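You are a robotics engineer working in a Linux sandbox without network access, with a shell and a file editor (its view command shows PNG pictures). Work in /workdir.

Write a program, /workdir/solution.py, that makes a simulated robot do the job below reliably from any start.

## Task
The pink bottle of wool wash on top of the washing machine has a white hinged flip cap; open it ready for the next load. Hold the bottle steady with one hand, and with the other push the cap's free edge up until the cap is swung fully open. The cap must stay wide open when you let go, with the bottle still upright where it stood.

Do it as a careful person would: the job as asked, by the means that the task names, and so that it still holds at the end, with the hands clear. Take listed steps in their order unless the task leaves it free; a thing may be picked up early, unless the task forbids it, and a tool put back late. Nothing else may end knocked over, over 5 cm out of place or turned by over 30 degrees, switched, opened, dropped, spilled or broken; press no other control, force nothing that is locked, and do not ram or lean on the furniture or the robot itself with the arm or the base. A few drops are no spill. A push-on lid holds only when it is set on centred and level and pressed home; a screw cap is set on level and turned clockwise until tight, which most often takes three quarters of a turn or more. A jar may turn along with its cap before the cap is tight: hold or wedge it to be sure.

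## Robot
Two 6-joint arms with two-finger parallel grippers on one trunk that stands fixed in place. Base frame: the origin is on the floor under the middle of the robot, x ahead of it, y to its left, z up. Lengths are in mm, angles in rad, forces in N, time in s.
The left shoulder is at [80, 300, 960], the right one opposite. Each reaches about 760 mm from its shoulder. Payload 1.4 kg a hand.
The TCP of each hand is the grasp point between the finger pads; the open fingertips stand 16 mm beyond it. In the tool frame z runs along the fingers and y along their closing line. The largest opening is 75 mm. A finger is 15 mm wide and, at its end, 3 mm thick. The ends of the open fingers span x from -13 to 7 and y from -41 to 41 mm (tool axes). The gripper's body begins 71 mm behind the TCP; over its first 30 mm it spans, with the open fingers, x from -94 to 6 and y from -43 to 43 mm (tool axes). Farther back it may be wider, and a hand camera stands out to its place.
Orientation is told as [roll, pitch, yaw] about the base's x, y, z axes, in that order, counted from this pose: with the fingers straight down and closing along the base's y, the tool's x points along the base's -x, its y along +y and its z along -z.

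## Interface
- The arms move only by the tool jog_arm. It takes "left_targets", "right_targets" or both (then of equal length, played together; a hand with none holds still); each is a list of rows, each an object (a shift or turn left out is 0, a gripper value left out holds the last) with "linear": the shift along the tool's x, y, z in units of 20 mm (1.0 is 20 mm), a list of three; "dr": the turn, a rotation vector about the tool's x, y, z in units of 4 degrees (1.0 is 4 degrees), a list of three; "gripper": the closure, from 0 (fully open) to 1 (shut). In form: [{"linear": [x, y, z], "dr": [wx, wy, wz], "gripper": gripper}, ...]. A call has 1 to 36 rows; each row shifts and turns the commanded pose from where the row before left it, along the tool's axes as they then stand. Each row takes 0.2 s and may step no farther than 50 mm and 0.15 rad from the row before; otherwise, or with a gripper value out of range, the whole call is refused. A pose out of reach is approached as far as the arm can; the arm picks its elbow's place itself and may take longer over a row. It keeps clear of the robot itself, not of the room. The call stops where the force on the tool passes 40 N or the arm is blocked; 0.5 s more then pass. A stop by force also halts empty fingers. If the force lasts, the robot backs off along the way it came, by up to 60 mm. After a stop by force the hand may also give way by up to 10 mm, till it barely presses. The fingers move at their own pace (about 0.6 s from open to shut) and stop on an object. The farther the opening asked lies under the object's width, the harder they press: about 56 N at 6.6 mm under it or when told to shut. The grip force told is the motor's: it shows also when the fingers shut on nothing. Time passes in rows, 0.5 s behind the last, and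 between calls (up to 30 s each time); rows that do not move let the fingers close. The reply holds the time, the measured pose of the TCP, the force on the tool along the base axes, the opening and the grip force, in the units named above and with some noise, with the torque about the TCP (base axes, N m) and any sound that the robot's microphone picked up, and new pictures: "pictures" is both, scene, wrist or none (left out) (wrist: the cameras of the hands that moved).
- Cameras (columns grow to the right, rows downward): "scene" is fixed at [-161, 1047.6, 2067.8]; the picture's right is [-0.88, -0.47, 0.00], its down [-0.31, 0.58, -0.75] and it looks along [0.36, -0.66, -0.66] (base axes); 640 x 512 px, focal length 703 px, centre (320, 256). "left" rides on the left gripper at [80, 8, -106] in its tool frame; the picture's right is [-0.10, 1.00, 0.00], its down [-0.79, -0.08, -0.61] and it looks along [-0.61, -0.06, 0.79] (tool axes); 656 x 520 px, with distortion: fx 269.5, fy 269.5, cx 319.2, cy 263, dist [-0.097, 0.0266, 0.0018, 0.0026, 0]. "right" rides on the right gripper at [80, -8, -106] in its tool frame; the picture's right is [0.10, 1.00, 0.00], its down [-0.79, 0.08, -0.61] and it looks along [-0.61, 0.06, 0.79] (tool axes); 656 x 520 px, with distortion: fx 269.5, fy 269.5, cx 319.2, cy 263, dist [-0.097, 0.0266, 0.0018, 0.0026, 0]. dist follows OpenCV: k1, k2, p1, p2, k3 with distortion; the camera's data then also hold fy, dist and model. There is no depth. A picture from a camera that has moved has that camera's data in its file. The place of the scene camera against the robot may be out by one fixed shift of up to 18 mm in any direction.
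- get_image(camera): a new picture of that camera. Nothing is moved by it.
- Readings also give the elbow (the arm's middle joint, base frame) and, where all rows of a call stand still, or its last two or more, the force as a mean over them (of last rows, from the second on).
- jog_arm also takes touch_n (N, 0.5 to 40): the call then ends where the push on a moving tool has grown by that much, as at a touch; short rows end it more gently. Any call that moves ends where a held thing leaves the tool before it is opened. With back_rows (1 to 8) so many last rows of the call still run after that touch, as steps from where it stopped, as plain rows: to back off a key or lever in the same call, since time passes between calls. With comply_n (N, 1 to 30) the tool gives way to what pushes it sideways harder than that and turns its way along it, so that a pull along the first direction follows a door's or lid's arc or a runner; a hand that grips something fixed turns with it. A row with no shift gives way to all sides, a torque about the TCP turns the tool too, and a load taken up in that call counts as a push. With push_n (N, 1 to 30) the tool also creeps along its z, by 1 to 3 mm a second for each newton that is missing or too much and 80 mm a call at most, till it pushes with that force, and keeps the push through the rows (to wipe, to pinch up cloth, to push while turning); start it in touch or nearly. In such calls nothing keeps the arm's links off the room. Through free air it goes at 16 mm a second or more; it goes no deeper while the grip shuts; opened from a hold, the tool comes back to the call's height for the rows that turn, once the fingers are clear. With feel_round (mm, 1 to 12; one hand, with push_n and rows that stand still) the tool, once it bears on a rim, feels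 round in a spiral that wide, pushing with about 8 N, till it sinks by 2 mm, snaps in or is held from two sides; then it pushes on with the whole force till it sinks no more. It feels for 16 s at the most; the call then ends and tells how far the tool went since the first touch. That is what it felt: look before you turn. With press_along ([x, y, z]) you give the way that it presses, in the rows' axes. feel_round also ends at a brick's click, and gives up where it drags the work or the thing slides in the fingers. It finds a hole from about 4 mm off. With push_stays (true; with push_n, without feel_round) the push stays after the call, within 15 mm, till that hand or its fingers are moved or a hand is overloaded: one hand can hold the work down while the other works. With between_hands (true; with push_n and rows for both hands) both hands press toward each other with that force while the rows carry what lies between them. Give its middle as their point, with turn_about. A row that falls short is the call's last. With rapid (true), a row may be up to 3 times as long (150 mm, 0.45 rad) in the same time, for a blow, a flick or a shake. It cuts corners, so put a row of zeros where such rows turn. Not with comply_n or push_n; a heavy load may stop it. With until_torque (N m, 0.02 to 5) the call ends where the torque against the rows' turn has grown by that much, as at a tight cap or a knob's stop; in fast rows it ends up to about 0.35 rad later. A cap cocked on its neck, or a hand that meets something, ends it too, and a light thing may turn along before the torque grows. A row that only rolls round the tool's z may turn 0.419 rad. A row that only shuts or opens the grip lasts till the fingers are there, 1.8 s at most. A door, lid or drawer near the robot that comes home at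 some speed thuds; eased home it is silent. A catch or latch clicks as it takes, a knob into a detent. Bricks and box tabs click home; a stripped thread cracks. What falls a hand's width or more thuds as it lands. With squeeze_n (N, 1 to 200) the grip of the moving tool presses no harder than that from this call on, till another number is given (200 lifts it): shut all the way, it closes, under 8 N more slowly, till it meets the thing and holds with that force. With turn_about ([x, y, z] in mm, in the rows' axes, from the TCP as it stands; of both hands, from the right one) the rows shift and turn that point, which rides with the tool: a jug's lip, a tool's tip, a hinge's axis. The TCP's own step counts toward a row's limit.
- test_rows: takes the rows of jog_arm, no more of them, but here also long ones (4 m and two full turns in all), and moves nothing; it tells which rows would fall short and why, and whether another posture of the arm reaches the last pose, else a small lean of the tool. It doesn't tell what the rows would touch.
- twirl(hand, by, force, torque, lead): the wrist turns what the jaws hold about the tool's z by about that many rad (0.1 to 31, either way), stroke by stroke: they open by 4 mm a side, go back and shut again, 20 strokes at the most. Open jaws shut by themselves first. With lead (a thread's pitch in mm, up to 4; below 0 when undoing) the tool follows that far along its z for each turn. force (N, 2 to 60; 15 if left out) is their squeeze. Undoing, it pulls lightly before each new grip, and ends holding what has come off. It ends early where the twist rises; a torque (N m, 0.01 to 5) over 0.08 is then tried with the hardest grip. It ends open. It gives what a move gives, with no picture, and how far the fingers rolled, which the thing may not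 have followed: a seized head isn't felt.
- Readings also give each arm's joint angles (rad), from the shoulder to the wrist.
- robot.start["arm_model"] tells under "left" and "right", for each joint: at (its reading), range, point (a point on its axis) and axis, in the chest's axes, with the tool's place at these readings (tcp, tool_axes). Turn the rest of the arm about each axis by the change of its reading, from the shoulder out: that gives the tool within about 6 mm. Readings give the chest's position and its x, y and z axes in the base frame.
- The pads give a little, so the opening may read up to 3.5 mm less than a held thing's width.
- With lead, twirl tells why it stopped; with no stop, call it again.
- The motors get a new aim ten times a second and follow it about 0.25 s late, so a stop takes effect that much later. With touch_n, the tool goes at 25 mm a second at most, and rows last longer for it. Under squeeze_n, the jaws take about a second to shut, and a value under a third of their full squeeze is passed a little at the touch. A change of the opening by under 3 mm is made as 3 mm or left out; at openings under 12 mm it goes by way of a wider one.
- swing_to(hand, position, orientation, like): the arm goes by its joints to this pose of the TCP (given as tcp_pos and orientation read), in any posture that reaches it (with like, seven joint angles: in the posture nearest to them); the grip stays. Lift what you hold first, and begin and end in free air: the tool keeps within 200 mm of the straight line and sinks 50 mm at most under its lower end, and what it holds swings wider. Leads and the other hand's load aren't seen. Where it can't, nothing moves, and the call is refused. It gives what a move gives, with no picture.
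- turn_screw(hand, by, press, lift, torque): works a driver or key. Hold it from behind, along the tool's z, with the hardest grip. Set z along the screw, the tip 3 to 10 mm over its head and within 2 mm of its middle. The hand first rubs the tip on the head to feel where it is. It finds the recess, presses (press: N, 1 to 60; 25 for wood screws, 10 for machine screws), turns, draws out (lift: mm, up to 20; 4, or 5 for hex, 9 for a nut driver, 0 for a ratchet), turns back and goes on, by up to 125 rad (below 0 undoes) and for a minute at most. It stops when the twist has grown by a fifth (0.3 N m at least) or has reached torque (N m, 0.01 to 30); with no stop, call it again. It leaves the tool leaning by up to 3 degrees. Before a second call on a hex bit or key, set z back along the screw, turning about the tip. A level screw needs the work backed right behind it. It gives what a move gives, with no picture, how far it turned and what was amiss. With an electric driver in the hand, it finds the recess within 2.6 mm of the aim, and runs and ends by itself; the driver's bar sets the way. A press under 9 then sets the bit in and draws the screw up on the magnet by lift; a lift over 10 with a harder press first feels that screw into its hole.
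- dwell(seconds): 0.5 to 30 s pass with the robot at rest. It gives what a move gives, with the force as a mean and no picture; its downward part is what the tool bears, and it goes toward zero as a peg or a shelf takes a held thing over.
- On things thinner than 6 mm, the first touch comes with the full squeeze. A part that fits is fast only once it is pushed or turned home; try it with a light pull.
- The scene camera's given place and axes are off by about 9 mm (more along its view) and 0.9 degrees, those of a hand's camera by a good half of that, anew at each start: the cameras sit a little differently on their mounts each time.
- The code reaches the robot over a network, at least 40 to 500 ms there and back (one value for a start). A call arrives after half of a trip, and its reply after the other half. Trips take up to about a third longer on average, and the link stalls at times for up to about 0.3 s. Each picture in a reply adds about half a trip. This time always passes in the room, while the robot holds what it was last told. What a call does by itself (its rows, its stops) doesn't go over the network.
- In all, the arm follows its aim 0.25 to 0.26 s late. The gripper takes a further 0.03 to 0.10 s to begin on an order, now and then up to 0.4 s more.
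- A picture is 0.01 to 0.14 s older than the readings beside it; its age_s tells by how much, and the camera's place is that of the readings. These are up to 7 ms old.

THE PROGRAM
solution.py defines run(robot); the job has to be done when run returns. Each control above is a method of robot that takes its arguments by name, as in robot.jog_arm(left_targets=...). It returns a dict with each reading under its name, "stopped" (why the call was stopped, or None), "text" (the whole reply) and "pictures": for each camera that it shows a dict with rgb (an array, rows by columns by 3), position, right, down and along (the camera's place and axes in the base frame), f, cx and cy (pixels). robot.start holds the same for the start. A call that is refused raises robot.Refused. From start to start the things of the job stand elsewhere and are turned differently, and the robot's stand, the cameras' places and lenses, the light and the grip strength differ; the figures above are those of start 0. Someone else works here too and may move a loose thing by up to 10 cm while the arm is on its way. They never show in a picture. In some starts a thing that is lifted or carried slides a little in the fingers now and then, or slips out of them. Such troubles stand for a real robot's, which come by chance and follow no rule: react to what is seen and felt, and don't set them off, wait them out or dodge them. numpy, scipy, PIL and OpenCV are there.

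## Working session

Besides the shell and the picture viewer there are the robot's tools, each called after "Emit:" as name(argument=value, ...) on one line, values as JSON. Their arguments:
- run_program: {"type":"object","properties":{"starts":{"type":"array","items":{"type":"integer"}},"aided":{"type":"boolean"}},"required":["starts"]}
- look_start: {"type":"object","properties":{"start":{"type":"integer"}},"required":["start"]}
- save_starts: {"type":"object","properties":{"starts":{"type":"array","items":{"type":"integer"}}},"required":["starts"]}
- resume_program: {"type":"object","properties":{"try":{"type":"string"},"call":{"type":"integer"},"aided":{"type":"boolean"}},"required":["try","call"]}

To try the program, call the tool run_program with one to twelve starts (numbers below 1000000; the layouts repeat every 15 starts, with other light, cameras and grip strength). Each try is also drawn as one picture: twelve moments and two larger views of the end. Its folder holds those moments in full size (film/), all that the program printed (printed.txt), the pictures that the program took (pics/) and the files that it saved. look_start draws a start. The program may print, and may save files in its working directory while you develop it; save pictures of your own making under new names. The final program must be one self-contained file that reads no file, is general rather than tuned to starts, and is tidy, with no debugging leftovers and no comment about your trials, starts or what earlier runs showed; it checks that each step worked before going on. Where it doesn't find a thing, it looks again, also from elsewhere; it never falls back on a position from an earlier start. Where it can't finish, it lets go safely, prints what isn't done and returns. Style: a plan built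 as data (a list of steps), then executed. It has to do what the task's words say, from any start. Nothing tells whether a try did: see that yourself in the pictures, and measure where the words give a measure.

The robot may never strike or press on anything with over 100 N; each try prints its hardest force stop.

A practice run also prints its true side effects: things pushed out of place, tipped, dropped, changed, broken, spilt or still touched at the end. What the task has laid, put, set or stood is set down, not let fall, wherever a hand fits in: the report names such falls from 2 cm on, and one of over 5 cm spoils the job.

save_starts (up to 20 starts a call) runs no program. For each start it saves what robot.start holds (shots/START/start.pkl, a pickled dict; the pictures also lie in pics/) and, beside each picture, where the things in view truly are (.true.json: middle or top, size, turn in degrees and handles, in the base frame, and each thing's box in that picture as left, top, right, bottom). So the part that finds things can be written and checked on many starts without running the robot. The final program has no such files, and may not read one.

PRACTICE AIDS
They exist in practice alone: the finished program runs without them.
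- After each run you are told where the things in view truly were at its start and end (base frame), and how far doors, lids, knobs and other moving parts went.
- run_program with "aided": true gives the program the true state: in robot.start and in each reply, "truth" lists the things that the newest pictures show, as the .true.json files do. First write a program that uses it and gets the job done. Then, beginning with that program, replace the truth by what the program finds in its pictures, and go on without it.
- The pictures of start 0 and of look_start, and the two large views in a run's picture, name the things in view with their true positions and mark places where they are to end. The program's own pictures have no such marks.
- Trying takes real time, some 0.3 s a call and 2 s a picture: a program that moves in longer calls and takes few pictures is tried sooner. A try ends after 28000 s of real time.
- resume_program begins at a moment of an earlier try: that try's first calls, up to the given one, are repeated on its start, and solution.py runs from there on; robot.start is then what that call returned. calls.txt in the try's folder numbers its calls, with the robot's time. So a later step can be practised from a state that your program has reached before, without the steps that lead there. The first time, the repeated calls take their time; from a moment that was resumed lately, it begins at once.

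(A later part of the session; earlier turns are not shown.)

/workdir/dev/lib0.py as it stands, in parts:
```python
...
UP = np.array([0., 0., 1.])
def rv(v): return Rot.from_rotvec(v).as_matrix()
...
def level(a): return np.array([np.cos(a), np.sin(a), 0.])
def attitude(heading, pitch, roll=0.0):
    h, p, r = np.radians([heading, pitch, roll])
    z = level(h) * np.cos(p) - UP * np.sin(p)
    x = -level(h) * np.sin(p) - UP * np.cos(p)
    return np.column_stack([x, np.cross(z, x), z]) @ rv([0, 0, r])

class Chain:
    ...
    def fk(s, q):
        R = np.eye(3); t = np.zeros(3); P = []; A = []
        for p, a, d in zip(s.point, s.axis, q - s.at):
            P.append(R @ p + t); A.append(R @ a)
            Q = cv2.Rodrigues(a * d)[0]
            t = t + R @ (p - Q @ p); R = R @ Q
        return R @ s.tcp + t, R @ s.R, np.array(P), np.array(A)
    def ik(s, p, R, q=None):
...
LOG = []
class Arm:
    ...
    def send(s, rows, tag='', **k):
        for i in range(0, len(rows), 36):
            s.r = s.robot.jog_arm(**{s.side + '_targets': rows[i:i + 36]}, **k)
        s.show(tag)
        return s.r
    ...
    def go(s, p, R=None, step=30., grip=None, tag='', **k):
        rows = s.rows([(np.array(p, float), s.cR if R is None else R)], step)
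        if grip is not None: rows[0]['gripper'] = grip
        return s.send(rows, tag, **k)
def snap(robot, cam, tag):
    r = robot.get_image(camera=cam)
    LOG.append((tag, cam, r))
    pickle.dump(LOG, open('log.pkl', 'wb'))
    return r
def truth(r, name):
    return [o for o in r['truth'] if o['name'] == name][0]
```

View /workdir/dev/v.png

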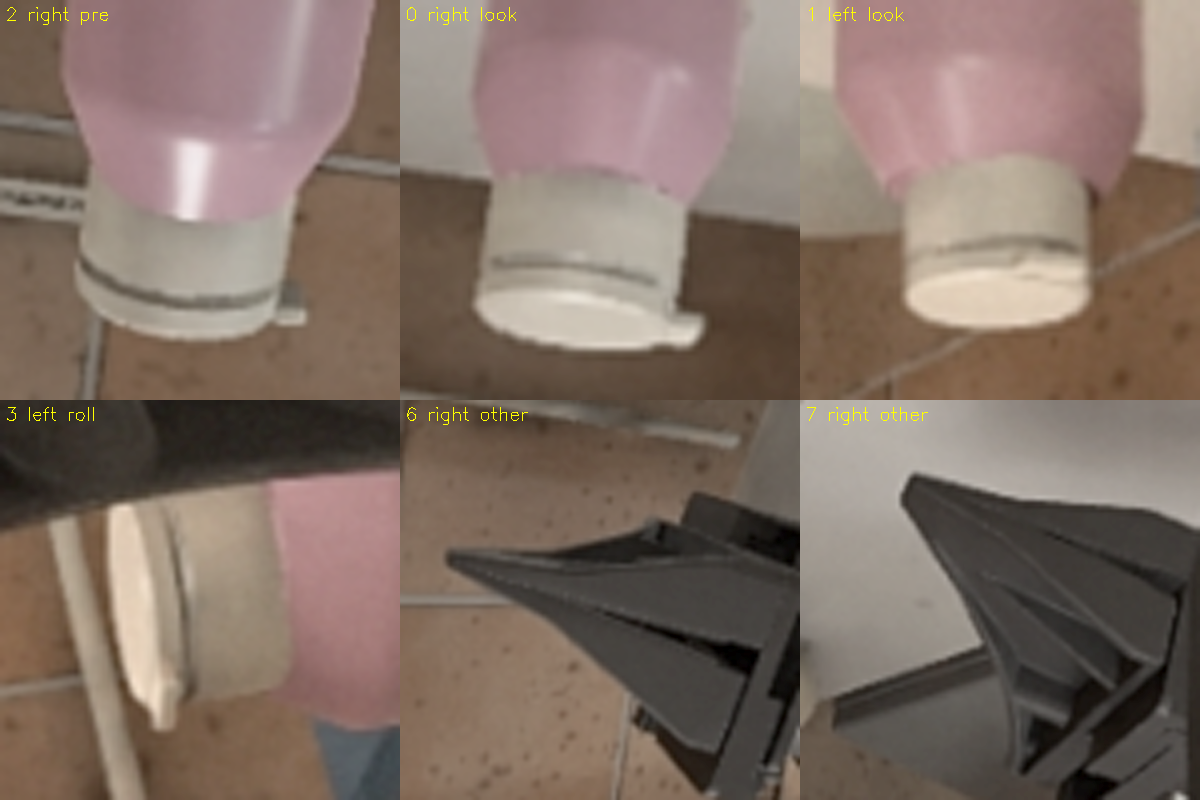

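```bash
cd /workdir; cat > dev/plan0.py <<'E'
TOP = 850.
TIP = np.array([2., 0, 16])
def beads(a, b, r, n):
    return np.c_[np.linspace(a, b, n), np.linspace(*np.broadcast_to(r, 2), n)]
def hand_balls(opening):
    h = opening / 2; B = [beads([-44, 0, -166], [-44, 0, -100], 36, 3), beads([0, 0, -115], [70, 0, -115], 12, 4), beads([88, 0, -116], [88, 0, -116], 28, 1)]
    for x in (-80, -44, -8): B.append(beads([x, -38, -82], [x, 38, -82], 18, 4))
    for s in (-1, 1):
        for x in (-74, -44, -14):
            B.append(beads([0, s * (h + 2), 10], [x, s * (h + 17), -60], (5, 17), 5))
    return np.vstack(B)
def balls(ch, q, opening):
    p, R, P, A = ch.fk(q); H = hand_balls(opening)
    w = p + R @ [-44, 0, -166]
    m = A[5] * np.sign(A[5] @ (P[5] - w))
    return np.vstack([np.c_[H[:, :3] @ R.T + p, H[:, 3]], beads(P[3], P[4], (70, 42), 6), beads(P[4], w, 40, 3), beads(w, w + 70 * m, 38, 3)])
def gap(a, b):
    return (np.linalg.norm(a[:, None, :3] - b[None, :, :3], axis=2) - a[:, None, 3] - b[None, :, 3]).min()
def lane(b, x0=385, y0=260):
    return (np.hypot(np.maximum(x0 - b[:, 0], 0), np.maximum(y0 - b[:, 1], 0)) + np.minimum(0, np.maximum(x0 - b[:, 0], y0 - b[:, 1])) - b[:, 3]).min()
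def hold_pose(az, back=0., pitch=22., z=92.):
    R = attitude(az + 180, pitch)
    return np.array([0, 0, z]) + level(np.radians(az)) * back + UP * back * 0.2, R
def open_pose(beta, s, tip, pitch=12.):
    R = attitude(-s * beta + 180, pitch, -90 * s * -1)
    return np.array(tip, float) - R @ TIP, R
def place(B, pose): return B[0] + B[1] @ pose[0], B[1] @ pose[1]
def solve(ch, B, poses):
    qs = []; q = None
    for pose in poses:
        q = ch.ik(*place(B, pose), q if q is not None else np.array([0.4, 0.2, 0, 2.2, -0.3, 1.57, 0]))
        if q is None: return None
        qs.append(q)
    return qs
def margin(ch, qs):
    m = np.minimum(np.array(qs) - ch.lo, ch.hi - np.array(qs)); return np.degrees(np.delete(m, 2, 1).min())
def choose(chains, xy, tab, top=1):
    B = (np.r_[xy, TOP], rv(UP * np.radians(tab)))
    H = []; O = []
    for side, ch in chains.items():
        for az in range(60, 301, 10):
            if np.cos(np.radians(az + tab)) > 0.5: continue
            qs = solve(ch, B, [hold_pose(az), hold_pose(az, 70)])
            if qs is None: continue
            b = balls(ch, qs[0], 55); ln = min(lane(balls(ch, q, 75)) for q in qs); m = margin(ch, qs)
            off = abs((az % 180) - 90)
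            c = min(off, 45) / 20 + max(0, 15 - m) ** 2 / 25 + max(0, 25 - ln) / 10
            H.append((c, side, az, b, round(ln), round(m)))
        for s in (-1, 1):
            for beta in range(-10, 91, 10):
                qs = solve(ch, B, [open_pose(beta, s, t) for t in ([15, 0, 148], [50, 0, 150], [15, 0, 190], [-30, 0, 175])])
                if qs is None: continue
                b = np.vstack([balls(ch, q, 0) for q in qs]); ln = lane(b); m = margin(ch, qs)
                c = ((beta - 35) / 35) ** 2 + max(0, 15 - m) ** 2 / 25 + max(0, 25 - ln) / 10
                O.append((c, side, (beta, s), b, round(ln), round(m)))
    out = []
    for h in H:
        for o in O:
            if h[1] == o[1]: continue
            g = gap(h[3], o[3])
            out.append((round(h[0] + o[0] + max(0, 25 - g) ** 2 / 50, 2), h[1], h[2], 'lane', h[4], 'm', h[5], o[2], 'lane', o[4], 'm', o[5], 'gap', round(g)))
    return sorted(out)[:top]
E
cat > dev/t_plan.py <<'E'
exec(open('dev/lib0.py').read()); exec(open('dev/plan0.py').read())
import json
print(open_pose(30,1,[15,0,148])[1].round(2))
for i in range(15):
    s=pickle.load(open(f'shots/{i}/start.pkl','rb'))
    b=[o for o in json.load(open(f'shots/{i}/pics/000_scene.true.json'))['things'] if o['name']=='wool wash bottle'][0]
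    ch={k:Chain(s['arm_model'][k],np.array(s['chest position'])) for k in ('left','right')}
    t=time.time()
    print(i,b['centre'][:2],(b['yaw']+90)%360-180)
    for o in choose(ch,np.array(b['centre'][:2]),b['yaw']-90,2): print('    ',*o)
print(time.time()-t)
E
python3 dev/t_plan.py
```

```text
[[-0.5  -0.18 -0.85]
 [-0.87  0.1   0.49]
 [-0.    0.98 -0.21]]
0 [605.0, -130.0] 154.0
     6.79 right 100 lane 365 m 23 (50, 1) lane 65 m 16 gap 8
     7.18 right 100 lane 365 m 23 (60, 1) lane 51 m 9 gap 9
1 [450.0, -133.0] 67.0
     7.63 right 140 lane 340 m 22 (20, -1) lane 40 m 22 gap 9
     7.82 right 110 lane 318 m 31 (10, -1) lane 35 m 14 gap 7
2 [454.0, -35.0] 118.0
     7.65 right 140 lane 273 m 29 (20, -1) lane 72 m 30 gap 9
     7.76 right 110 lane 257 m 34 (10, -1) lane 47 m 33 gap 7
3 [595.0, 47.0] -67.0
     11.88 left 200 lane 2 m 58 (40, 1) lane 186 m 29 gap 6
     13.57 left 190 lane -26 m 46 (40, 1) lane 186 m 29 gap 7
4 [536.0, -68.0] 72.0
     10.39 right 190 lane 308 m 23 (50, -1) lane 15 m 35 gap 6
     10.41 right 200 lane 312 m 11 (50, -1) lane 15 m 35 gap 7
5 [500.0, -103.0] 54.0
     7.84 right 210 lane 345 m 20 (50, -1) lane 23 m 35 gap 9
     8.54 right 210 lane 345 m 20 (40, -1) lane 14 m 25 gap 9
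6 [479.0, 18.0] 102.0
     9.39 right 180 lane 220 m 17 (40, -1) lane 15 m 30 gap 7
     9.52 right 170 lane 226 m 23 (40, -1) lane 15 m 30 gap 7
7 [491.0, -84.0] 90.0
     7.65 right 140 lane 307 m 40 (20, -1) lane 27 m 38 gap 9
     7.89 right 180 lane 330 m 20 (20, -1) lane 27 m 38 gap 8
8 [433.0, 116.0] -10.0
     14.0 left 140 lane 0 m 28 (70, 1) lane 139 m 18 gap 5
     14.21 left 160 lane 29 m 21 (70, 1) lane 139 m 18 gap 2
9 [585.0, -73.0] 154.0
     6.81 right 100 lane 308 m 27 (50, 1) lane 47 m 14 gap 8
     7.29 right 100 lane 308 m 27 (-10, -1) lane 67 m 29 gap 9
10 [614.0, 119.0] -113.0
     15.18 left 250 lane -49 m 54 (10, 1) lane 114 m 35 gap 7
     16.27 left 260 lane -22 m 59 (10, 1) lane 114 m 35 gap 2
11 [464.0, 81.0] -80.0
     7.64 left 220 lane 39 m 30 (20, 1) lane 150 m 29 gap 9
     7.78 left 250 lane 91 m 33 (10, 1) lane 150 m 20 gap 7
12 [516.0, 133.0] -162.0
     16.74 right 80 lane 107 m 26 (-10, -1) lane 31 m 17 gap -2
     20.57 right 80 lane 107 m 26 (0, -1) lane 49 m 9 gap -5
13 [591.0, -23.0] 118.0
     8.13 right 150 lane 267 m 22 (30, -1) lane 35 m 29 gap 8
     9.12 right 140 lane 261 m 28 (20, -1) lane 11 m 32 gap 9
14 [470.0, 22.0] 112.0
     8.49 right 170 lane 216 m 20 (40, -1) lane 53 m 27 gap 7
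     8.51 right 150 lane 218 m 31 (30, -1) lane 21 m 30 gap 8
0.611335277557373
```

```bash
cd /workdir; cat > dev/t_pink.py <<'E'
import pickle,json,numpy as np,cv2
def pinkness(rgb):
    l=np.log(cv2.GaussianBlur(rgb.astype(np.float32),(0,0),0.8)+8)
    return l[...,0]+l[...,2]-2*l[...,1], l[...,0]-l[...,2]
crops=[]
for i in range(15):
    s=pickle.load(open(f'shots/{i}/start.pkl','rb'))
    rgb=s['pictures']['scene']['rgb']
    p,w=pinkness(rgb)
    b=[o for o in json.load(open(f'shots/{i}/pics/000_scene.true.json'))['things'] if o['name']=='wool wash bottle'][0]['box']
    pp=p[b[1]:b[3],b[0]:b[2]]; ww=w[b[1]:b[3],b[0]:b[2]]; m=pp>np.median(p)+0.2
    print(i,'med',np.median(p).round(2),np.median(w).round(2),'pink',np.percentile(pp[m],[10,50,90]).round(2),'warm',np.percentile(ww[m],[5,50,95]).round(2), s['pictures']['scene']['f'], [ (s['pictures'][k]['f'],s['pictures'][k]['rgb'].shape,s['pictures'][k]['dist'][:2]) for k in ('left',)], s['pictures']['scene']['rgb'].shape, 'dist' in s['pictures']['scene'])
    from scipy.spatial.transform import Rotation as Rot
    for k in ('left','right'):
        R=Rot.from_euler('xyz',s[k+'_orientation']).as_matrix()@np.diag([-1,1,-1.]); P=s['pictures'][k]
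        print('      ',k,(R.T@(P['position']-s[k+'_tcp_pos'])).round(0),(R.T@P['along']).round(2),end='')
    print()
    crops.append(cv2.resize(np.clip((p-np.median(p)+0.1)*400,0,255).astype(np.uint8),(320,256)))
log=pickle.load(open('runs/003_start7/log.pkl','rb'))
for i in (0,1,2,3,7):
    p,w=pinkness(log[i][2]['pictures'][log[i][1]]['rgb'])
    crops.append(cv2.resize(np.clip((p-np.median(p)+0.1)*400,0,255).astype(np.uint8),(320,256)))
cv2.imwrite('dev/v.png',np.vstack([np.hstack(crops[r*5:r*5+5]) for r in range(4)]))
E
python3 dev/t_pink.py
```

```text
0 med -0.01 0.05 pink [0.21 0.28 0.31] warm [0.09 0.11 0.13] 703.4 [(269.5, (520, 656, 3), array([-0.097 ,  0.0266]))] (512, 640, 3) False
       left [  80.    9. -106.] [-0.61 -0.06  0.79]       right [  80.   -9. -106.] [-0.61  0.06  0.79]
1 med -0.04 0.26 pink [0.19 0.24 0.28] warm [0.32 0.4  0.46] 703.4 [(269.5, (520, 656, 3), array([-0.097 ,  0.0266]))] (512, 640, 3) False
       left [  80.    9. -106.] [-0.61 -0.06  0.79]       right [  80.   -9. -106.] [-0.61  0.06  0.79]
2 med 0.01 0.11 pink [0.24 0.29 0.32] warm [0.19 0.21 0.24] 577.5 [(269.5, (520, 656, 3), array([-0.097 ,  0.0266]))] (512, 640, 3) False
       left [  80.    8. -106.] [-0.61 -0.06  0.79]       right [  80.   -8. -106.] [-0.61  0.06  0.79]
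3 med -0.0 0.0 pink [0.24 0.31 0.34] warm [0.05 0.08 0.12] 703.4 [(269.5, (520, 656, 3), array([-0.097 ,  0.0266]))] (512, 640, 3) False
       left [  80.    8. -106.] [-0.61 -0.06  0.79]       right [  81.   -9. -106.] [-0.61  0.06  0.79]
4 med 0.03 0.07 pink [0.28 0.33 0.37] warm [0.15 0.18 0.22] 703.4 [(269.5, (520, 656, 3), array([-0.097 ,  0.0266]))] (512, 640, 3) False
       left [  80.    8. -106.] [-0.61 -0.06  0.79]       right [  80.   -9. -106.] [-0.61  0.06  0.79]
5 med 0.01 0.07 pink [0.26 0.32 0.33] warm [0.15 0.17 0.2 ] 525.7 [(269.5, (520, 656, 3), array([-0.097 ,  0.0266]))] (512, 640, 3) False
       left [  80.    9. -105.] [-0.61 -0.06  0.79]       right [  80.   -9. -106.] [-0.61  0.06  0.79]
6 med 0.0 0.17 pink [0.23 0.27 0.31] warm [0.24 0.28 0.3 ] 620.3 [(269.5, (520, 656, 3), array([-0.097 ,  0.0266]))] (512, 640, 3) False
       left [  80.    8. -106.] [-0.61 -0.06  0.79]       right [  80.   -9. -106.] [-0.61  0.06  0.79]
7 med -0.04 0.04 pink [0.19 0.25 0.29] warm [0.13 0.17 0.19] 703.4 [(269.5, (520, 656, 3), array([-0.097 ,  0.0266]))] (512, 640, 3) False
       left [  80.    8. -105.] [-0.61 -0.06  0.79]       right [  80.   -8. -106.] [-0.61  0.06  0.79]
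8 med -0.02 0.04 pink [0.22 0.28 0.31] warm [0.12 0.16 0.18] 555.8 [(269.5, (520, 656, 3), array([-0.097 ,  0.0266]))] (512, 640, 3) False
       left [  80.    9. -106.] [-0.61 -0.06  0.79]       right [  80.   -9. -106.] [-0.61  0.06  0.79]
9 med 0.04 0.07 pink [0.26 0.32 0.34] warm [0.13 0.15 0.17] 505.0 [(269.5, (520, 656, 3), array([-0.097 ,  0.0266]))] (512, 640, 3) False
       left [  80.    9. -106.] [-0.61 -0.06  0.79]       right [  80.   -9. -106.] [-0.61  0.06  0.79]
10 med -0.06 0.08 pink [0.17 0.22 0.28] warm [0.17 0.2  0.24] 657.5 [(269.5, (520, 656, 3), array([-0.097 ,  0.0266]))] (512, 640, 3) False
       left [  80.    9. -106.] [-0.61 -0.06  0.79]       right [  80.   -9. -106.] [-0.61  0.06  0.79]
11 med 0.02 0.1 pink [0.25 0.33 0.37] warm [0.15 0.19 0.25] 703.4 [(269.5, (520, 656, 3), array([-0.097 ,  0.0266]))] (512, 640, 3) False
       left [  80.    9. -106.] [-0.61 -0.06  0.79]       right [  80.   -8. -106.] [-0.61  0.06  0.79]
12 med -0.01 0.09 pink [0.22 0.29 0.34] warm [0.14 0.18 0.2 ] 703.4 [(269.5, (520, 656, 3), array([-0.097 ,  0.0266]))] (512, 640, 3) False
       left [  80.    9. -105.] [-0.61 -0.06  0.79]       right [  80.   -9. -106.] [-0.61  0.06  0.79]
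13 med -0.02 0.1 pink [0.22 0.28 0.32] warm [0.16 0.21 0.25] 524.4 [(269.5, (520, 656, 3), array([-0.097 ,  0.0266]))] (512, 640, 3) False
       left [  80.    9. -105.] [-0.61 -0.06  0.79]       right [  80.   -8. -106.] [-0.61  0.06  0.79]
14 med -0.05 0.17 pink [0.21 0.24 0.3 ] warm [0.24 0.28 0.34] 703.4 [(269.5, (520, 656, 3), array([-0.097 ,  0.0266]))] (512, 640, 3) False
       left [  80.    9. -106.] [-0.61 -0.06  0.79]       right [  80.   -9. -106.] [-0.61  0.06  0.79]
```

View /workdir/dev/v.png

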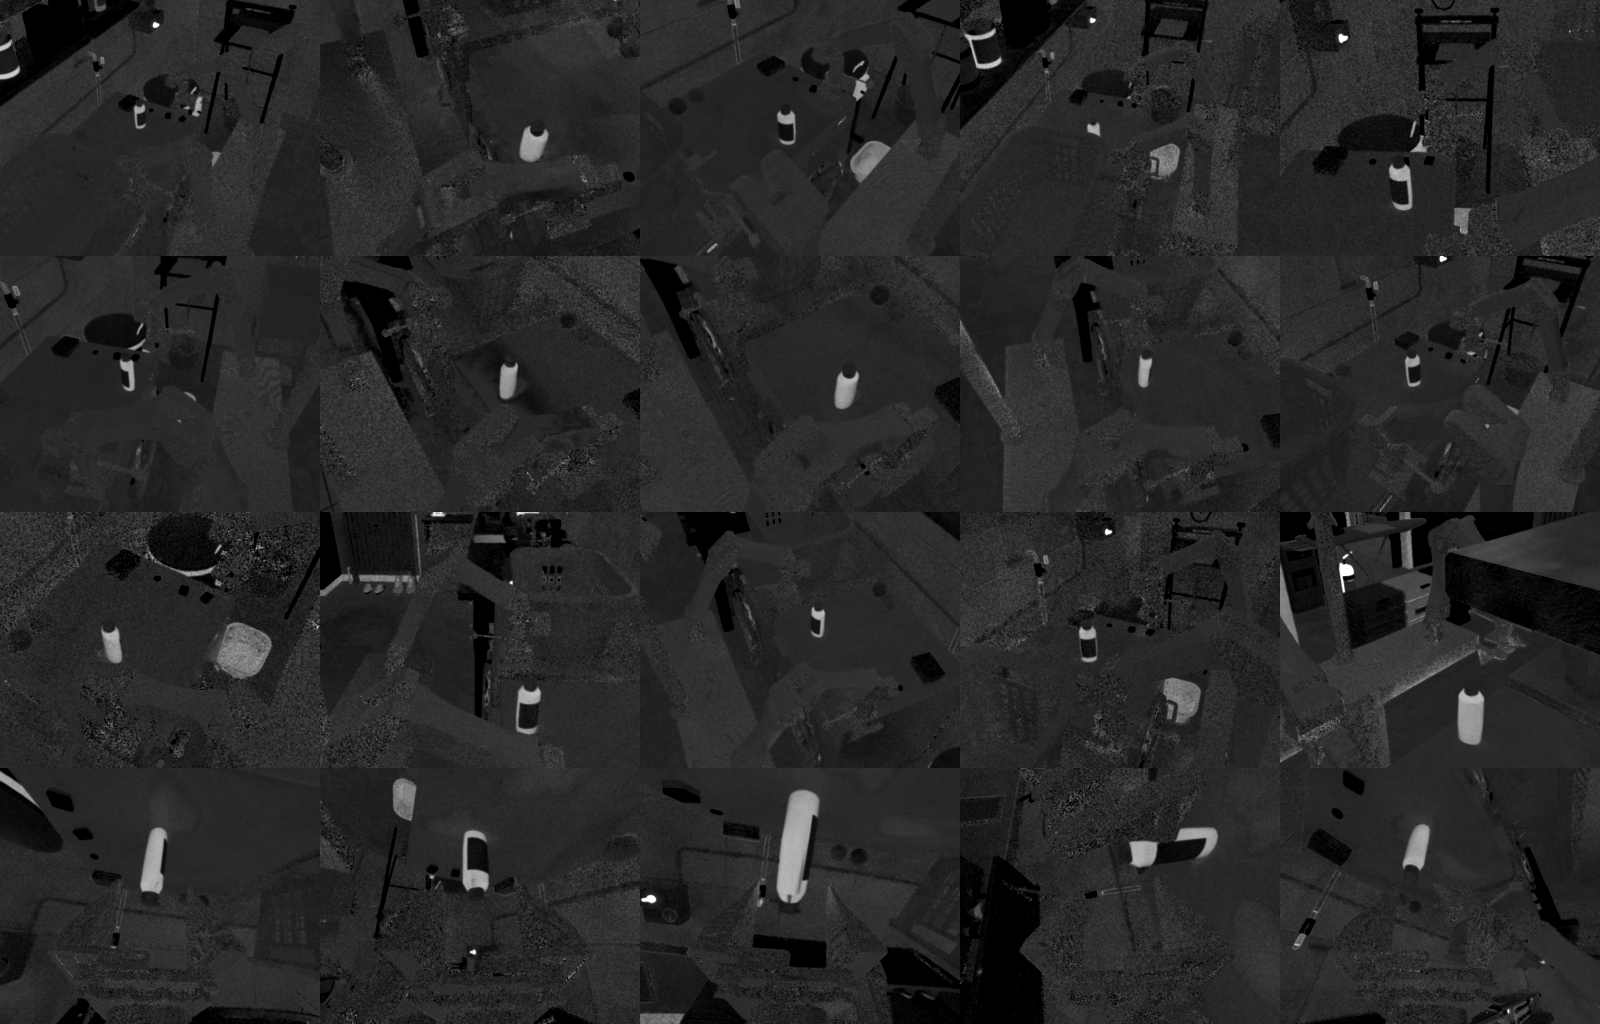

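```bash
cd /workdir; cat > dev/e2.py <<'E'
def run(robot):
    Arm.show = lambda s, t: None
    L, R = Arm(robot, 'left'), Arm(robot, 'right')
    b = np.array(truth(robot.start, 'wool wash bottle')['centre']) * [1, 1, 0]
    R.go([330, -280, 1040])
    def at(az, r, z, pitch, roll, grip=None):
        R.go(b + level(np.radians(az)) * r + UP * z, attitude(az + 180, pitch, roll), grip=grip)
        R.send([{}] * 2)
        r = snap(robot, 'right', f'{az} {r} {pitch} {roll}')
        r['reading'] = {k: v for k, v in R.r.items() if k != 'pictures'}
    at(250, 170, 1050, 70, 0)
    at(250, 170, 1050, 70, 0, 1)
    at(280, 70, 1050, 50, 0, 0)
    at(280, 70, 965, 20, 0)
    at(245, 70, 965, 20, 0)
    at(210, 70, 965, 20, 0)
    at(195, 70, 1050, 60, 0)
    at(230, 60, 1080, 85, 0)
    at(235, 70, 1030, 20, 0)
    at(235, 65, 1010, 12, 90)
    at(265, 65, 1010, 12, 90)
    at(295, 65, 1010, 12, 90)
    at(295, 55, 1010, 12, 90, 1)
    pickle.dump(LOG, open('log.pkl', 'wb'))
E
cat dev/lib0.py dev/e2.py > solution.py
```

```text
(no output)
```

Emit:
run_program(starts=[11,12], aided=true)

```text
start 11: the program ran to its end; ended at 51 s after 40 calls; force stops 0; side effects: none; picture: runs/004_start11/film.png
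truly, at the start (base frame, mm): wool wash bottle middle [464.0, 81.0, 927.0], turned 10.0 degrees; wool wash flip cap middle [464.0, 81.0, 1007.0], turned to -0.0 degrees (shut 0.0, open 130.0); washing machine start button middle [394.0, -245.0, 760.0], slid to -0.0 (shut 0.0, open 2.0); tumble dryer start button middle [374.0, 395.0, 760.0], slid to -0.0 (shut 0.0, open 2.0); washing machine soap drawer middle [477.0, 196.0, 770.0], slid to 0.0 (shut 0.0, open 200.0); detergent tablet middle [560.0, -210.0, 858.0], turned 105.0 degrees; washing machine power button middle [394.0, -140.0, 760.0], slid to -0.0 (shut 0.0, open 2.0); tumble dryer power button middle [374.0, 500.0, 760.0], slid to -0.0 (shut 0.0, open 2.0); washing machine program dial middle [386.0, 15.0, 776.0], turned to 0.0 degrees (shut 0.0, open 315.0); tumble dryer program dial middle [366.0, 655.0, 776.0], turned to 0.0 degrees (shut 0.0, open 315.0); token tin lid middle [798.0, -200.0, 888.0], turned to -0.0 degrees (shut 0.0, open 100.0); token tin middle [800.0, -200.0, 867.0], turned -95.0 degrees; laundry basket middle [630.0, 650.0, 985.0], turned -90.0 degrees; spin dryer lever middle [519.0, -610.0, 581.0], turned to -0.0 degrees (shut 0.0, open 90.0)
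truly, at the end (base frame, mm): wool wash bottle middle [464.0, 81.0, 927.0], turned 10.0 degrees; wool wash flip cap middle [464.0, 81.0, 1007.0], turned to -0.0 degrees (shut 0.0, open 130.0); tumble dryer start button middle [374.0, 395.0, 760.0], slid to -0.0 (shut 0.0, open 2.0); washing machine soap drawer middle [477.0, 196.0, 770.0], slid to 0.0 (shut 0.0, open 200.0); tumble dryer power button middle [374.0, 500.0, 760.0], slid to -0.0 (shut 0.0, open 2.0); washing machine program dial middle [386.0, 15.0, 776.0], turned to 0.0 degrees (shut 0.0, open 315.0); laundry token middle [670.0, -220.0, 852.0], turned 120.0 degrees; tumble dryer program dial middle [366.0, 655.0, 776.0], turned to 0.0 degrees (shut 0.0, open 315.0); token tin lid middle [798.0, -200.0, 888.0], turned to -0.0 degrees (shut 0.0, open 100.0); laundry basket middle [630.0, 650.0, 985.0], turned -90.0 degrees; token tin middle [800.0, -200.0, 867.0], turned -95.0 degrees
truly, parts that move: wool wash flip cap turns from 0 (shut) to 130 (open) degrees: -0 at the start, -0 to -0 on the way, -0 at the end; washing machine start button slides from 0 (shut) to 2 (open) mm: -0 at the start, -0 to -0 on the way, -0 at the end; tumble dryer start button slides from 0 (shut) to 2 (open) mm: -0 at the start, -0 to -0 on the way, -0 at the end; washing machine soap drawer slides from 0 (shut) to 200 (open) mm: 0 at the start, 0 to 0 on the way, 0 at the end; washing machine power button slides from 0 (shut) to 2 (open) mm: -0 at the start, -0 to -0 on the way, -0 at the end; tumble dryer power button slides from 0 (shut) to 2 (open) mm: -0 at the start, -0 to -0 on the way, -0 at the end; washing machine program dial turns from 0 (shut) to 315 (open) degrees: 0 at the start, 0 to 0 on the way,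 0 at the end; tumble dryer program dial turns from 0 (shut) to 315 (open) degrees: 0 at the start, 0 to 0 on the way, 0 at the end

start 12: the program ran to its end; ended at 47 s after 40 calls; force stops 0; side effects: none; picture: runs/004_start12/film.png
truly, at the start (base frame, mm): wool wash bottle middle [516.0, 133.0, 927.0], turned -72.0 degrees; wool wash flip cap middle [516.0, 133.0, 1007.0], turned to -0.0 degrees (shut 0.0, open 130.0); detergent tablet middle [480.0, -220.0, 858.0], turned 80.0 degrees; washing machine start button middle [394.0, -245.0, 760.0], slid to -0.0 (shut 0.0, open 2.0); tumble dryer start button middle [374.0, 395.0, 760.0], slid to -0.0 (shut 0.0, open 2.0); washing machine soap drawer middle [477.0, 196.0, 770.0], slid to 0.0 (shut 0.0, open 200.0); detergent tablet middle [560.0, -210.0, 858.0], turned 105.0 degrees; washing machine power button middle [394.0, -140.0, 760.0], slid to -0.0 (shut 0.0, open 2.0); tumble dryer power button middle [374.0, 500.0, 760.0], slid to -0.0 (shut 0.0, open 2.0); laundry token middle [670.0, -220.0, 852.0], turned 120.0 degrees; washing machine program dial middle [386.0, 15.0, 776.0], turned to 0.0 degrees (shut 0.0, open 315.0); tumble dryer program dial middle [366.0, 655.0, 776.0], turned to 0.0 degrees (shut 0.0, open 315.0); token tin lid middle [798.0, -200.0, 888.0], turned to -0.0 degrees (shut 0.0, open 100.0); token tin middle [800.0, -200.0, 867.0], turned -95.0 degrees; laundry basket middle [630.0, 650.0, 985.0], turned -90.0 degrees
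truly, at the end (base frame, mm): wool wash bottle middle [516.0, 133.0, 927.0], turned -72.0 degrees; wool wash flip cap middle [516.0, 133.0, 1007.0], turned to -0.0 degrees (shut 0.0, open 130.0); tumble dryer start button middle [374.0, 395.0, 760.0], slid to -0.0 (shut 0.0, open 2.0); washing machine soap drawer middle [477.0, 196.0, 770.0], slid to 0.0 (shut 0.0, open 200.0); detergent tablet middle [480.0, -220.0, 858.0], turned 80.0 degrees; tumble dryer power button middle [374.0, 500.0, 760.0], slid to -0.0 (shut 0.0, open 2.0); washing machine program dial middle [386.0, 15.0, 776.0], turned to 0.0 degrees (shut 0.0, open 315.0); detergent tablet middle [560.0, -210.0, 858.0], turned 105.0 degrees; washing machine power button middle [394.0, -140.0, 760.0], slid to -0.0 (shut 0.0, open 2.0); laundry token middle [670.0, -220.0, 852.0], turned 120.0 degrees; washing machine start button middle [394.0, -245.0, 760.0], slid to -0.0 (shut 0.0, open 2.0); tumble dryer program dial middle [366.0, 655.0, 776.0], turned to 0.0 degrees (shut 0.0, open 315.0); token tin lid middle [798.0, -200.0, 888.0], turned to -0.0 degrees (shut 0.0, open 100.0); token tin middle [800.0, -200.0, 867.0], turned -95.0 degrees; laundry basket middle [630.0, 650.0, 985.0], turned -90.0 degrees
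truly, parts that move: wool wash flip cap turns from 0 (shut) to 130 (open) degrees: -0 at the start, -0 to -0 on the way, -0 at the end; washing machine start button slides from 0 (shut) to 2 (open) mm: -0 at the start, -0 to -0 on the way, -0 at the end; tumble dryer start button slides from 0 (shut) to 2 (open) mm: -0 at the start, -0 to -0 on the way, -0 at the end; washing machine soap drawer slides from 0 (shut) to 200 (open) mm: 0 at the start, 0 to 0 on the way, 0 at the end; washing machine power button slides from 0 (shut) to 2 (open) mm: -0 at the start, -0 to -0 on the way, -0 at the end; tumble dryer power button slides from 0 (shut) to 2 (open) mm: -0 at the start, -0 to -0 on the way, -0 at the end; washing machine program dial turns from 0 (shut) to 315 (open) degrees: 0 at the start, 0 to 0 on the way, 0 at the end; tumble dryer program dial turns from 0 (shut) to 315 (open) degrees: 0 at the start, 0 to 0 on the way, 0 at the end
```

```bash
cd /workdir; cat > dev/vis0.py <<'E'
from scipy.optimize import least_squares
TOP=850.
SH = dict(z=[0, 3, 10, 30, 60, 90, 110, 126, 140], sx=[.86, .93, .96, .99, 1, 1, .97, .94, .62], sy=[.86, .93, .96, .99, 1, 1, .97, .94, .62], rc=15., zc=140., zt=159.5, rl=15., la=0.95, l0=22., l1=106., lo=0.3, tab=[20.5, 5., 157., 159.5], ex=2.0)
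PINK, LABEL, CAP = 1, 2, 3
AROUND = np.linspace(0, 2 * np.pi, 72, endpoint=False)
def ring(a, b, z, t=AROUND, ex=2.0):
    k = (np.abs(np.cos(t)) ** ex + np.abs(np.sin(t)) ** ex) ** (-1 / ex)
    return np.column_stack(np.broadcast_arrays(a * np.cos(t) * k, b * np.sin(t) * k, z))
class View:
    def __init__(s, pic):
        s.rgb = pic['rgb'].astype(np.float32); s.c = np.array(pic['position'], float)
        s.R = Rot.from_matrix(np.array([pic['right'], pic['down'], pic['along']])).as_matrix()
        s.K = np.array([[pic['f'], 0, pic['cx']], [0, pic.get('fy', pic['f']), pic['cy']], [0, 0, 1]])
        s.d = np.array(pic.get('dist', np.zeros(5)), float)
        s.soft = cv2.GaussianBlur(s.rgb, (0, 0), 0.8)
        l = np.log(s.soft + 8); p = l[..., 0] + l[..., 2] - 2 * l[..., 1]; w = l[..., 0] - l[..., 2]
        s.lum = s.soft.mean(2); bright = s.lum > np.percentile(s.lum, 60)
        s.white = np.median(s.lum[bright])
        s.warm = w - np.percentile(w[bright], 30)
        s.pink = (np.clip((p - np.median(p[bright])) / 0.28, 0, 1) * (s.warm > -0.15) * (s.warm < 0.4) * (s.lum > 0.25 * s.white)).astype(np.float32)
        s.dark = ((s.lum < 0.42 * s.white) & (s.warm < 0.15) & (s.pink < 0.5)).astype(np.float32)
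    def flat(s, X):
        c = (X - s.c) @ s.R.T
        return c[:, :2] / np.maximum(c[:, 2:], 1)
    def project(s, X):
        x, y = s.flat(X).T; k1, k2, p1, p2, k3 = s.d; r = x * x + y * y; k = 1 + r * (k1 + r * (k2 + r * k3))
        return np.c_[x * k + 2 * p1 * x * y + p2 * (r + 2 * x * x), y * k + p1 * (r + 2 * y * y) + 2 * p2 * x * y] * np.diag(s.K)[:2] + s.K[:2, 2]
    def ray(s, uv):
        return np.r_[cv2.undistortPoints(np.array([[uv]], float), s.K, s.d).ravel(), 1] @ s.R
def world(B, X): return X @ B[1].T + B[0]
def outline(v, B, X):
    return X[cv2.convexHull(v.flat(world(B, X)).astype(np.float32) * 1000, returnPoints=False).ravel()]
def parts(v, B, S):
    eye = B[1].T @ (v.c - B[0])
    body = np.vstack([ring(23 * a, 31 * b, z, ex=S['ex']) for z, a, b in zip(S['z'], S['sx'], S['sy'])])
    out = [(PINK, 'body', outline(v, B, body))]
    t = np.linspace(-S['la'], S['la'], 41)
    t = t[eye[0] * np.cos(t) / 23 + eye[1] * np.sin(t) / 31 > 0.97]
    if len(t) > 1:
        z = np.linspace(S['l0'], S['l1'], 8)[1:-1]
        tt = np.r_[t, z * 0 + t[-1], t[::-1], z * 0 + t[0]]; zz = np.r_[t * 0 + S['l0'], z, t * 0 + S['l1'], z[::-1]]
        out.append((LABEL, 'label', ring(23 * np.interp(zz, S['z'], S['sx']) + S['lo'], 31 * np.interp(zz, S['z'], S['sy']) + S['lo'], zz, tt, S['ex'])))
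    T = S['tab']
    cap = [(CAP, 'cap', outline(v, B, np.vstack([ring(S['rc'], S['rc'], S['zc']), ring(S['rl'], S['rl'], S['zt'])]))),
           (CAP, 'tab', outline(v, B, np.array([[x, y, z] for x in (13, T[0]) for y in (-T[1], T[1]) for z in T[2:]], float)))]
    return out + cap if eye[2] > S['zc'] else cap + out
def paint(v, B, P):
    m = np.zeros(v.lum.shape, np.uint8)
    for c, _, X in P:
        cv2.fillPoly(m, [np.round(v.project(world(B, X)).clip(-3000, 3000) * 8).astype(np.int32)], c, shift=3)
    return m
def peek(im, uv, how=cv2.INTER_LINEAR):
    uv = uv.astype(np.float32)
    return cv2.remap(im, uv[..., 0], uv[..., 1], how, borderMode=cv2.BORDER_REPLICATE)
def samples(v, B, S):
    P = parts(v, B, S); m = paint(v, B, P); out = []; under = [0]
    for c, name, X in P:
        X = np.vstack([X, X[:1]]); uv = v.project(world(B, X))
        d = np.diff(uv, axis=0); L = np.hypot(*d.T) + 1e-9; s = np.r_[0, np.cumsum(L)]
        t = np.arange(0.5, s[-1], 2.0 if c == CAP else 3.0); i = np.searchsorted(s, t) - 1
        Y = X[i] + (X[i + 1] - X[i]) * ((t - s[i]) / L[i])[:, None]
        n = (d[:, ::-1] * [1, -1] / L[:, None])[i] * np.sign(cv2.contourArea(uv.astype(np.float32), True))
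        p = v.project(world(B, Y))
        a, b = peek(m, p[:, None] + n[:, None] * np.array([-1.8, 2.2])[:, None], cv2.INTER_NEAREST).T
        k = (a == c) & (b != c) & np.isin(b, under) & (p > 3).all(1) & (p < np.array(m.shape[::-1]) - 4).all(1)
        out.append((Y[k], p[k], n[k], ((a == PINK) * 1 - (b == PINK))[k], np.array([name] * k.sum(), 'U8')))
        under.append(c)
    return [np.concatenate(o) for o in zip(*out)]
def edges(v, p, n, step, w):
    t = np.arange(-w - 2, w + 2.01, 0.5); uv = p[:, None] + n[:, None] * t[:, None]
    I, P, D = peek(v.soft, uv), peek(v.pink, uv), peek(v.dark, uv)
    g = np.linalg.norm(I[:, 6:-2] - I[:, 2:-6], axis=2)
    drop = P[:, :-8] - P[:, 8:]
    gate = np.where(step[:, None] != 0, np.clip((drop * step[:, None] - 0.25) / 0.3, 0, 1), np.maximum(P[:, :-8], P[:, 8:]) < 0.5) * (np.maximum(D[:, :-8], D[:, 8:]) < 0.5)
    sc = g * gate * np.exp(-0.5 * (t[4:-4] / w) ** 2)
    peak = np.zeros_like(g, bool); peak[:, 1:-1] = (g[:, 1:-1] >= g[:, :-2]) & (g[:, 1:-1] > g[:, 2:])
    j = (sc * peak).argmax(1).clip(1, g.shape[1] - 2); r = np.arange(len(p))
    a, b, c = g[r, j - 1], g[r, j], g[r, j + 1]
    return t[4:-4][j] + 0.25 * (a - c) / np.minimum(a - 2 * b + c, -1e-6), (sc * peak)[r, j] > np.where(step != 0, 6, 14)
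def moved(B, x):
    R = rv(x[3:]) @ B[1]; m = np.array([0, 0, 100.])
    return B[0] + x[:3] + B[1] @ m - R @ m, R
def refine(v, B0, S, ws=(14, 10, 6, 4, 3, 2.5), sig=(30, 30, 20, .08, .08, .1)):
    x = np.zeros(6)
    for w in ws:
        X, p, n, st, nm = samples(v, moved(B0, x), S)
        d, ok = edges(v, p, n, st, w)
        if w > 5: ok &= st != 0
        X, q, n, nm = X[ok], (p + n * d[:, None])[ok], n[ok], nm[ok]
        f = lambda x: np.r_[((v.project(world(moved(B0, x), X)) - q) * n).sum(1), x / sig]
        r = least_squares(f, x, loss='cauchy', f_scale=w / 4, x_scale=sig, max_nfev=15); x = r.x
    return moved(B0, x), x, q, nm, r.fun[:-6]
def blob(v, B):
    m = cv2.morphologyEx((v.pink > 0.55).astype(np.uint8), cv2.MORPH_OPEN, np.ones((3, 3)))
    n, l, st, ce = cv2.connectedComponentsWithStats(m)
    c = v.project(world(B, np.array([[0, 0, 70.]])))[0]; s = v.K[0, 0] / np.linalg.norm(B[0] + [0, 0, 70] - v.c)
    k = [i for i in range(1, n) if st[i, 4] > 60 * s * s and np.linalg.norm(ce[i] - c) < 110 * s]
    return np.isin(l, k)
def coarse(v, B, S):
    m = blob(v, B); M = cv2.moments(cv2.convexHull(np.argwhere(m)[:, ::-1].astype(np.float32)))
    for _ in range(3):
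        N = cv2.moments(cv2.convexHull(np.argwhere(paint(v, B, parts(v, B, S)) == PINK)[:, ::-1].astype(np.float32)))
        z = (B[0] + [0, 0, 70] - v.c) @ v.R[2]
        B = (B[0] + z * (v.ray([M['m10'] / M['m00'], M['m01'] / M['m00']]) - v.ray([N['m10'] / N['m00'], N['m01'] / N['m00']])), B[1])
    return B
def draw(v, B, S, q=None, size=400, capzoom=False):
    P = parts(v, B, S); uv = [v.project(world(B, X)) for _, _, X in P]
    a = np.vstack([u for u, p in zip(uv, P) if not capzoom or p[0] == CAP]); c = (a.min(0) + a.max(0)) / 2; k = size / (np.ptp(a, axis=0).max() * (1.6 if capzoom else 1.1))
    im = cv2.warpAffine(v.rgb[..., ::-1], np.array([[k, 0, size / 2 - k * c[0]], [0, k, size / 2 - k * c[1]]]), (size, size), flags=cv2.INTER_CUBIC).clip(0, 255).astype(np.uint8).copy()
    for u in uv: cv2.polylines(im, [np.round(((u - c) * k + size / 2) * 8).astype(np.int32)], True, (0, 255, 0), 1, cv2.LINE_AA, 3)
    if q is not None:
        for p in (q - c) * k + size / 2: cv2.circle(im, tuple(np.round(p).astype(int)), 1, (255, 0, 0), -1)
    return im
def sheet(ims, n=4):
    ims = list(ims)
    while len(ims) % n: ims.append(ims[0] * 0)
    cv2.imwrite('dev/v.png', np.vstack([np.hstack(ims[i:i + n]) for i in range(0, len(ims), n)]))
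E
cat > dev/t_fit.py <<'E'
exec(open('dev/lib0.py').read()); exec(open('dev/vis0.py').read())
ims=[];D=[]
for run,xy,yaw in (('004_start11',[464,81],10),('004_start12',[516,133],-72),('003_start7',[491,-84],180)):
    for i,(tag,cam,r) in enumerate(pickle.load(open(f'runs/{run}/log.pkl','rb'))):
        if cam=='scene' or (run=='003_start7' and i in(3,4)): continue
        v=View(r['pictures'][cam]); B0=(np.r_[xy,TOP],rv(UP*np.radians(yaw-90)))
        B,x,q,nm,res=refine(v,coarse(v,B0,SH),SH)
        print(run[4:],i,tag,'capoff',(world(B,np.array([0,0,150.]))-world(B0,np.array([0,0,150.]))).round(1),np.degrees(x[3:]).round(1),len(q),np.median(abs(res)).round(2))
        ims.append(draw(v,B,SH,q)); D.append((r['pictures'][cam],B,B0))
pickle.dump(D,open('dev/D.pkl','wb'))
sheet([ims[i] for i in (2,3,7,10,11,16,18,22)])
E
python3 dev/t_fit.py
```

```text
start11 0 250 170 70 0 capoff [1.9 4.2 3.9] [ 4.8 -1.4 -4.7] 142 0.33
start11 1 250 170 70 0 capoff [ -2.   -9.9 -36.9] [  0.5  -3.6 -13.7] 28 0.14
start11 2 280 70 50 0 capoff [ 3.7 15.2 -1.3] [ 1.7  0.2 -8.7] 145 0.49
start11 3 280 70 20 0 capoff [ 1.8 17.8  9.4] [ 1.9  0.6 -9.7] 141 0.17
start11 4 245 70 20 0 capoff [ 0.6  4.2 11.5] [ 5.1 -1.1 -3.8] 192 0.32
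start11 5 210 70 20 0 capoff [2.5 2.3 9.6] [ 5.  -2.4 -3.6] 200 0.39
start11 6 195 70 60 0 capoff [7.3 1.1 0.5] [ 3.1 -0.6 -4.6] 160 0.34
start11 7 230 60 85 0 capoff [20.9  3.8 -6.8] [ 2.3  3.7 -5.2] 150 0.34
start11 8 235 70 20 0 capoff [ 1.7  2.3 14.7] [ 5.9 -3.  -3. ] 278 0.38
start11 9 235 65 12 90 capoff [ 5.9 -1.2 19.1] [ 3.4  0.5 -2.4] 269 0.3
start11 10 265 65 12 90 capoff [ 5.8  2.3 14.7] [ 5.4 -3.7 -4.2] 244 0.34
start11 11 295 65 12 90 capoff [21.9 20.3  1.2] [-1.7  4.2 -6.1] 193 0.35
start11 12 295 55 12 90 capoff [2.7 6.3 7.8] [ 4.8 -2.2 -3.7] 198 0.4
start12 0 250 170 70 0 capoff [ 4.5  1.2 15.9] [ 3.5 -3.7  0.1] 128 0.34
start12 1 250 170 70 0 capoff [ -3.6  -5.  -10.5] [-0.1 -0.4 16.4] 14 0.15
start12 2 280 70 50 0 capoff [10.1  0.1 16.4] [ 3.8 -3.7  0.3] 134 0.41
start12 3 280 70 20 0 capoff [ 0.3 -6.5 17.3] [ 5.7 -3.   0.3] 128 0.38
start12 4 245 70 20 0 capoff [-3.9  3.4 36. ] [ 0.1 -2.5  5.3] 77 0.51
start12 5 210 70 20 0 capoff [-4.7  4.1 -0.4] [ 7.7 -0.9  4.7] 47 0.2
start12 6 195 70 60 0 capoff [-4.   7.7 21.7] [ 5.4 -7.8  2.6] 202 0.38
start12 7 230 60 85 0 capoff [-4.   8.  22.1] [ 5.4 -7.8  2.8] 190 0.39
start12 8 235 70 20 0 capoff [-8.9  2.7 32.1] [3.1 3.2 5.1] 217 0.28
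start12 9 235 65 12 90 capoff [-1.7  7.2 51.2] [-0.4  5.7  5.5] 171 0.34
start12 10 265 65 12 90 capoff [-5.5  1.8 34.3] [ 7.2 -4.5  3.1] 182 0.3
start12 11 295 65 12 90 capoff [-0.4  7.  23.9] [ 6.3 -7.4  1.7] 198 0.3
start12 12 295 55 12 90 capoff [-0.8  6.8 23.2] [ 6.4 -7.4  1.7] 232 0.3
start7 0 look capoff [-4.5 -5.9 -0.9] [ 3.5 -1.1  2.2] 182 0.45
start7 1 look capoff [-0.7 10.4 -3.7] [-0.9 -3.   3.5] 179 0.34
start7 2 pre capoff [-2.5 -4.7 -2.3] [ 4.1 -2.1  2.4] 264 0.35
start7 6 other capoff [ -6.9 -10.1  -3.4] [ 5.1 -2.4  4.2] 185 0.37
start7 7 other capoff [-2.9 -9.   1.1] [3.5 0.3 7.7] 130 0.35
```

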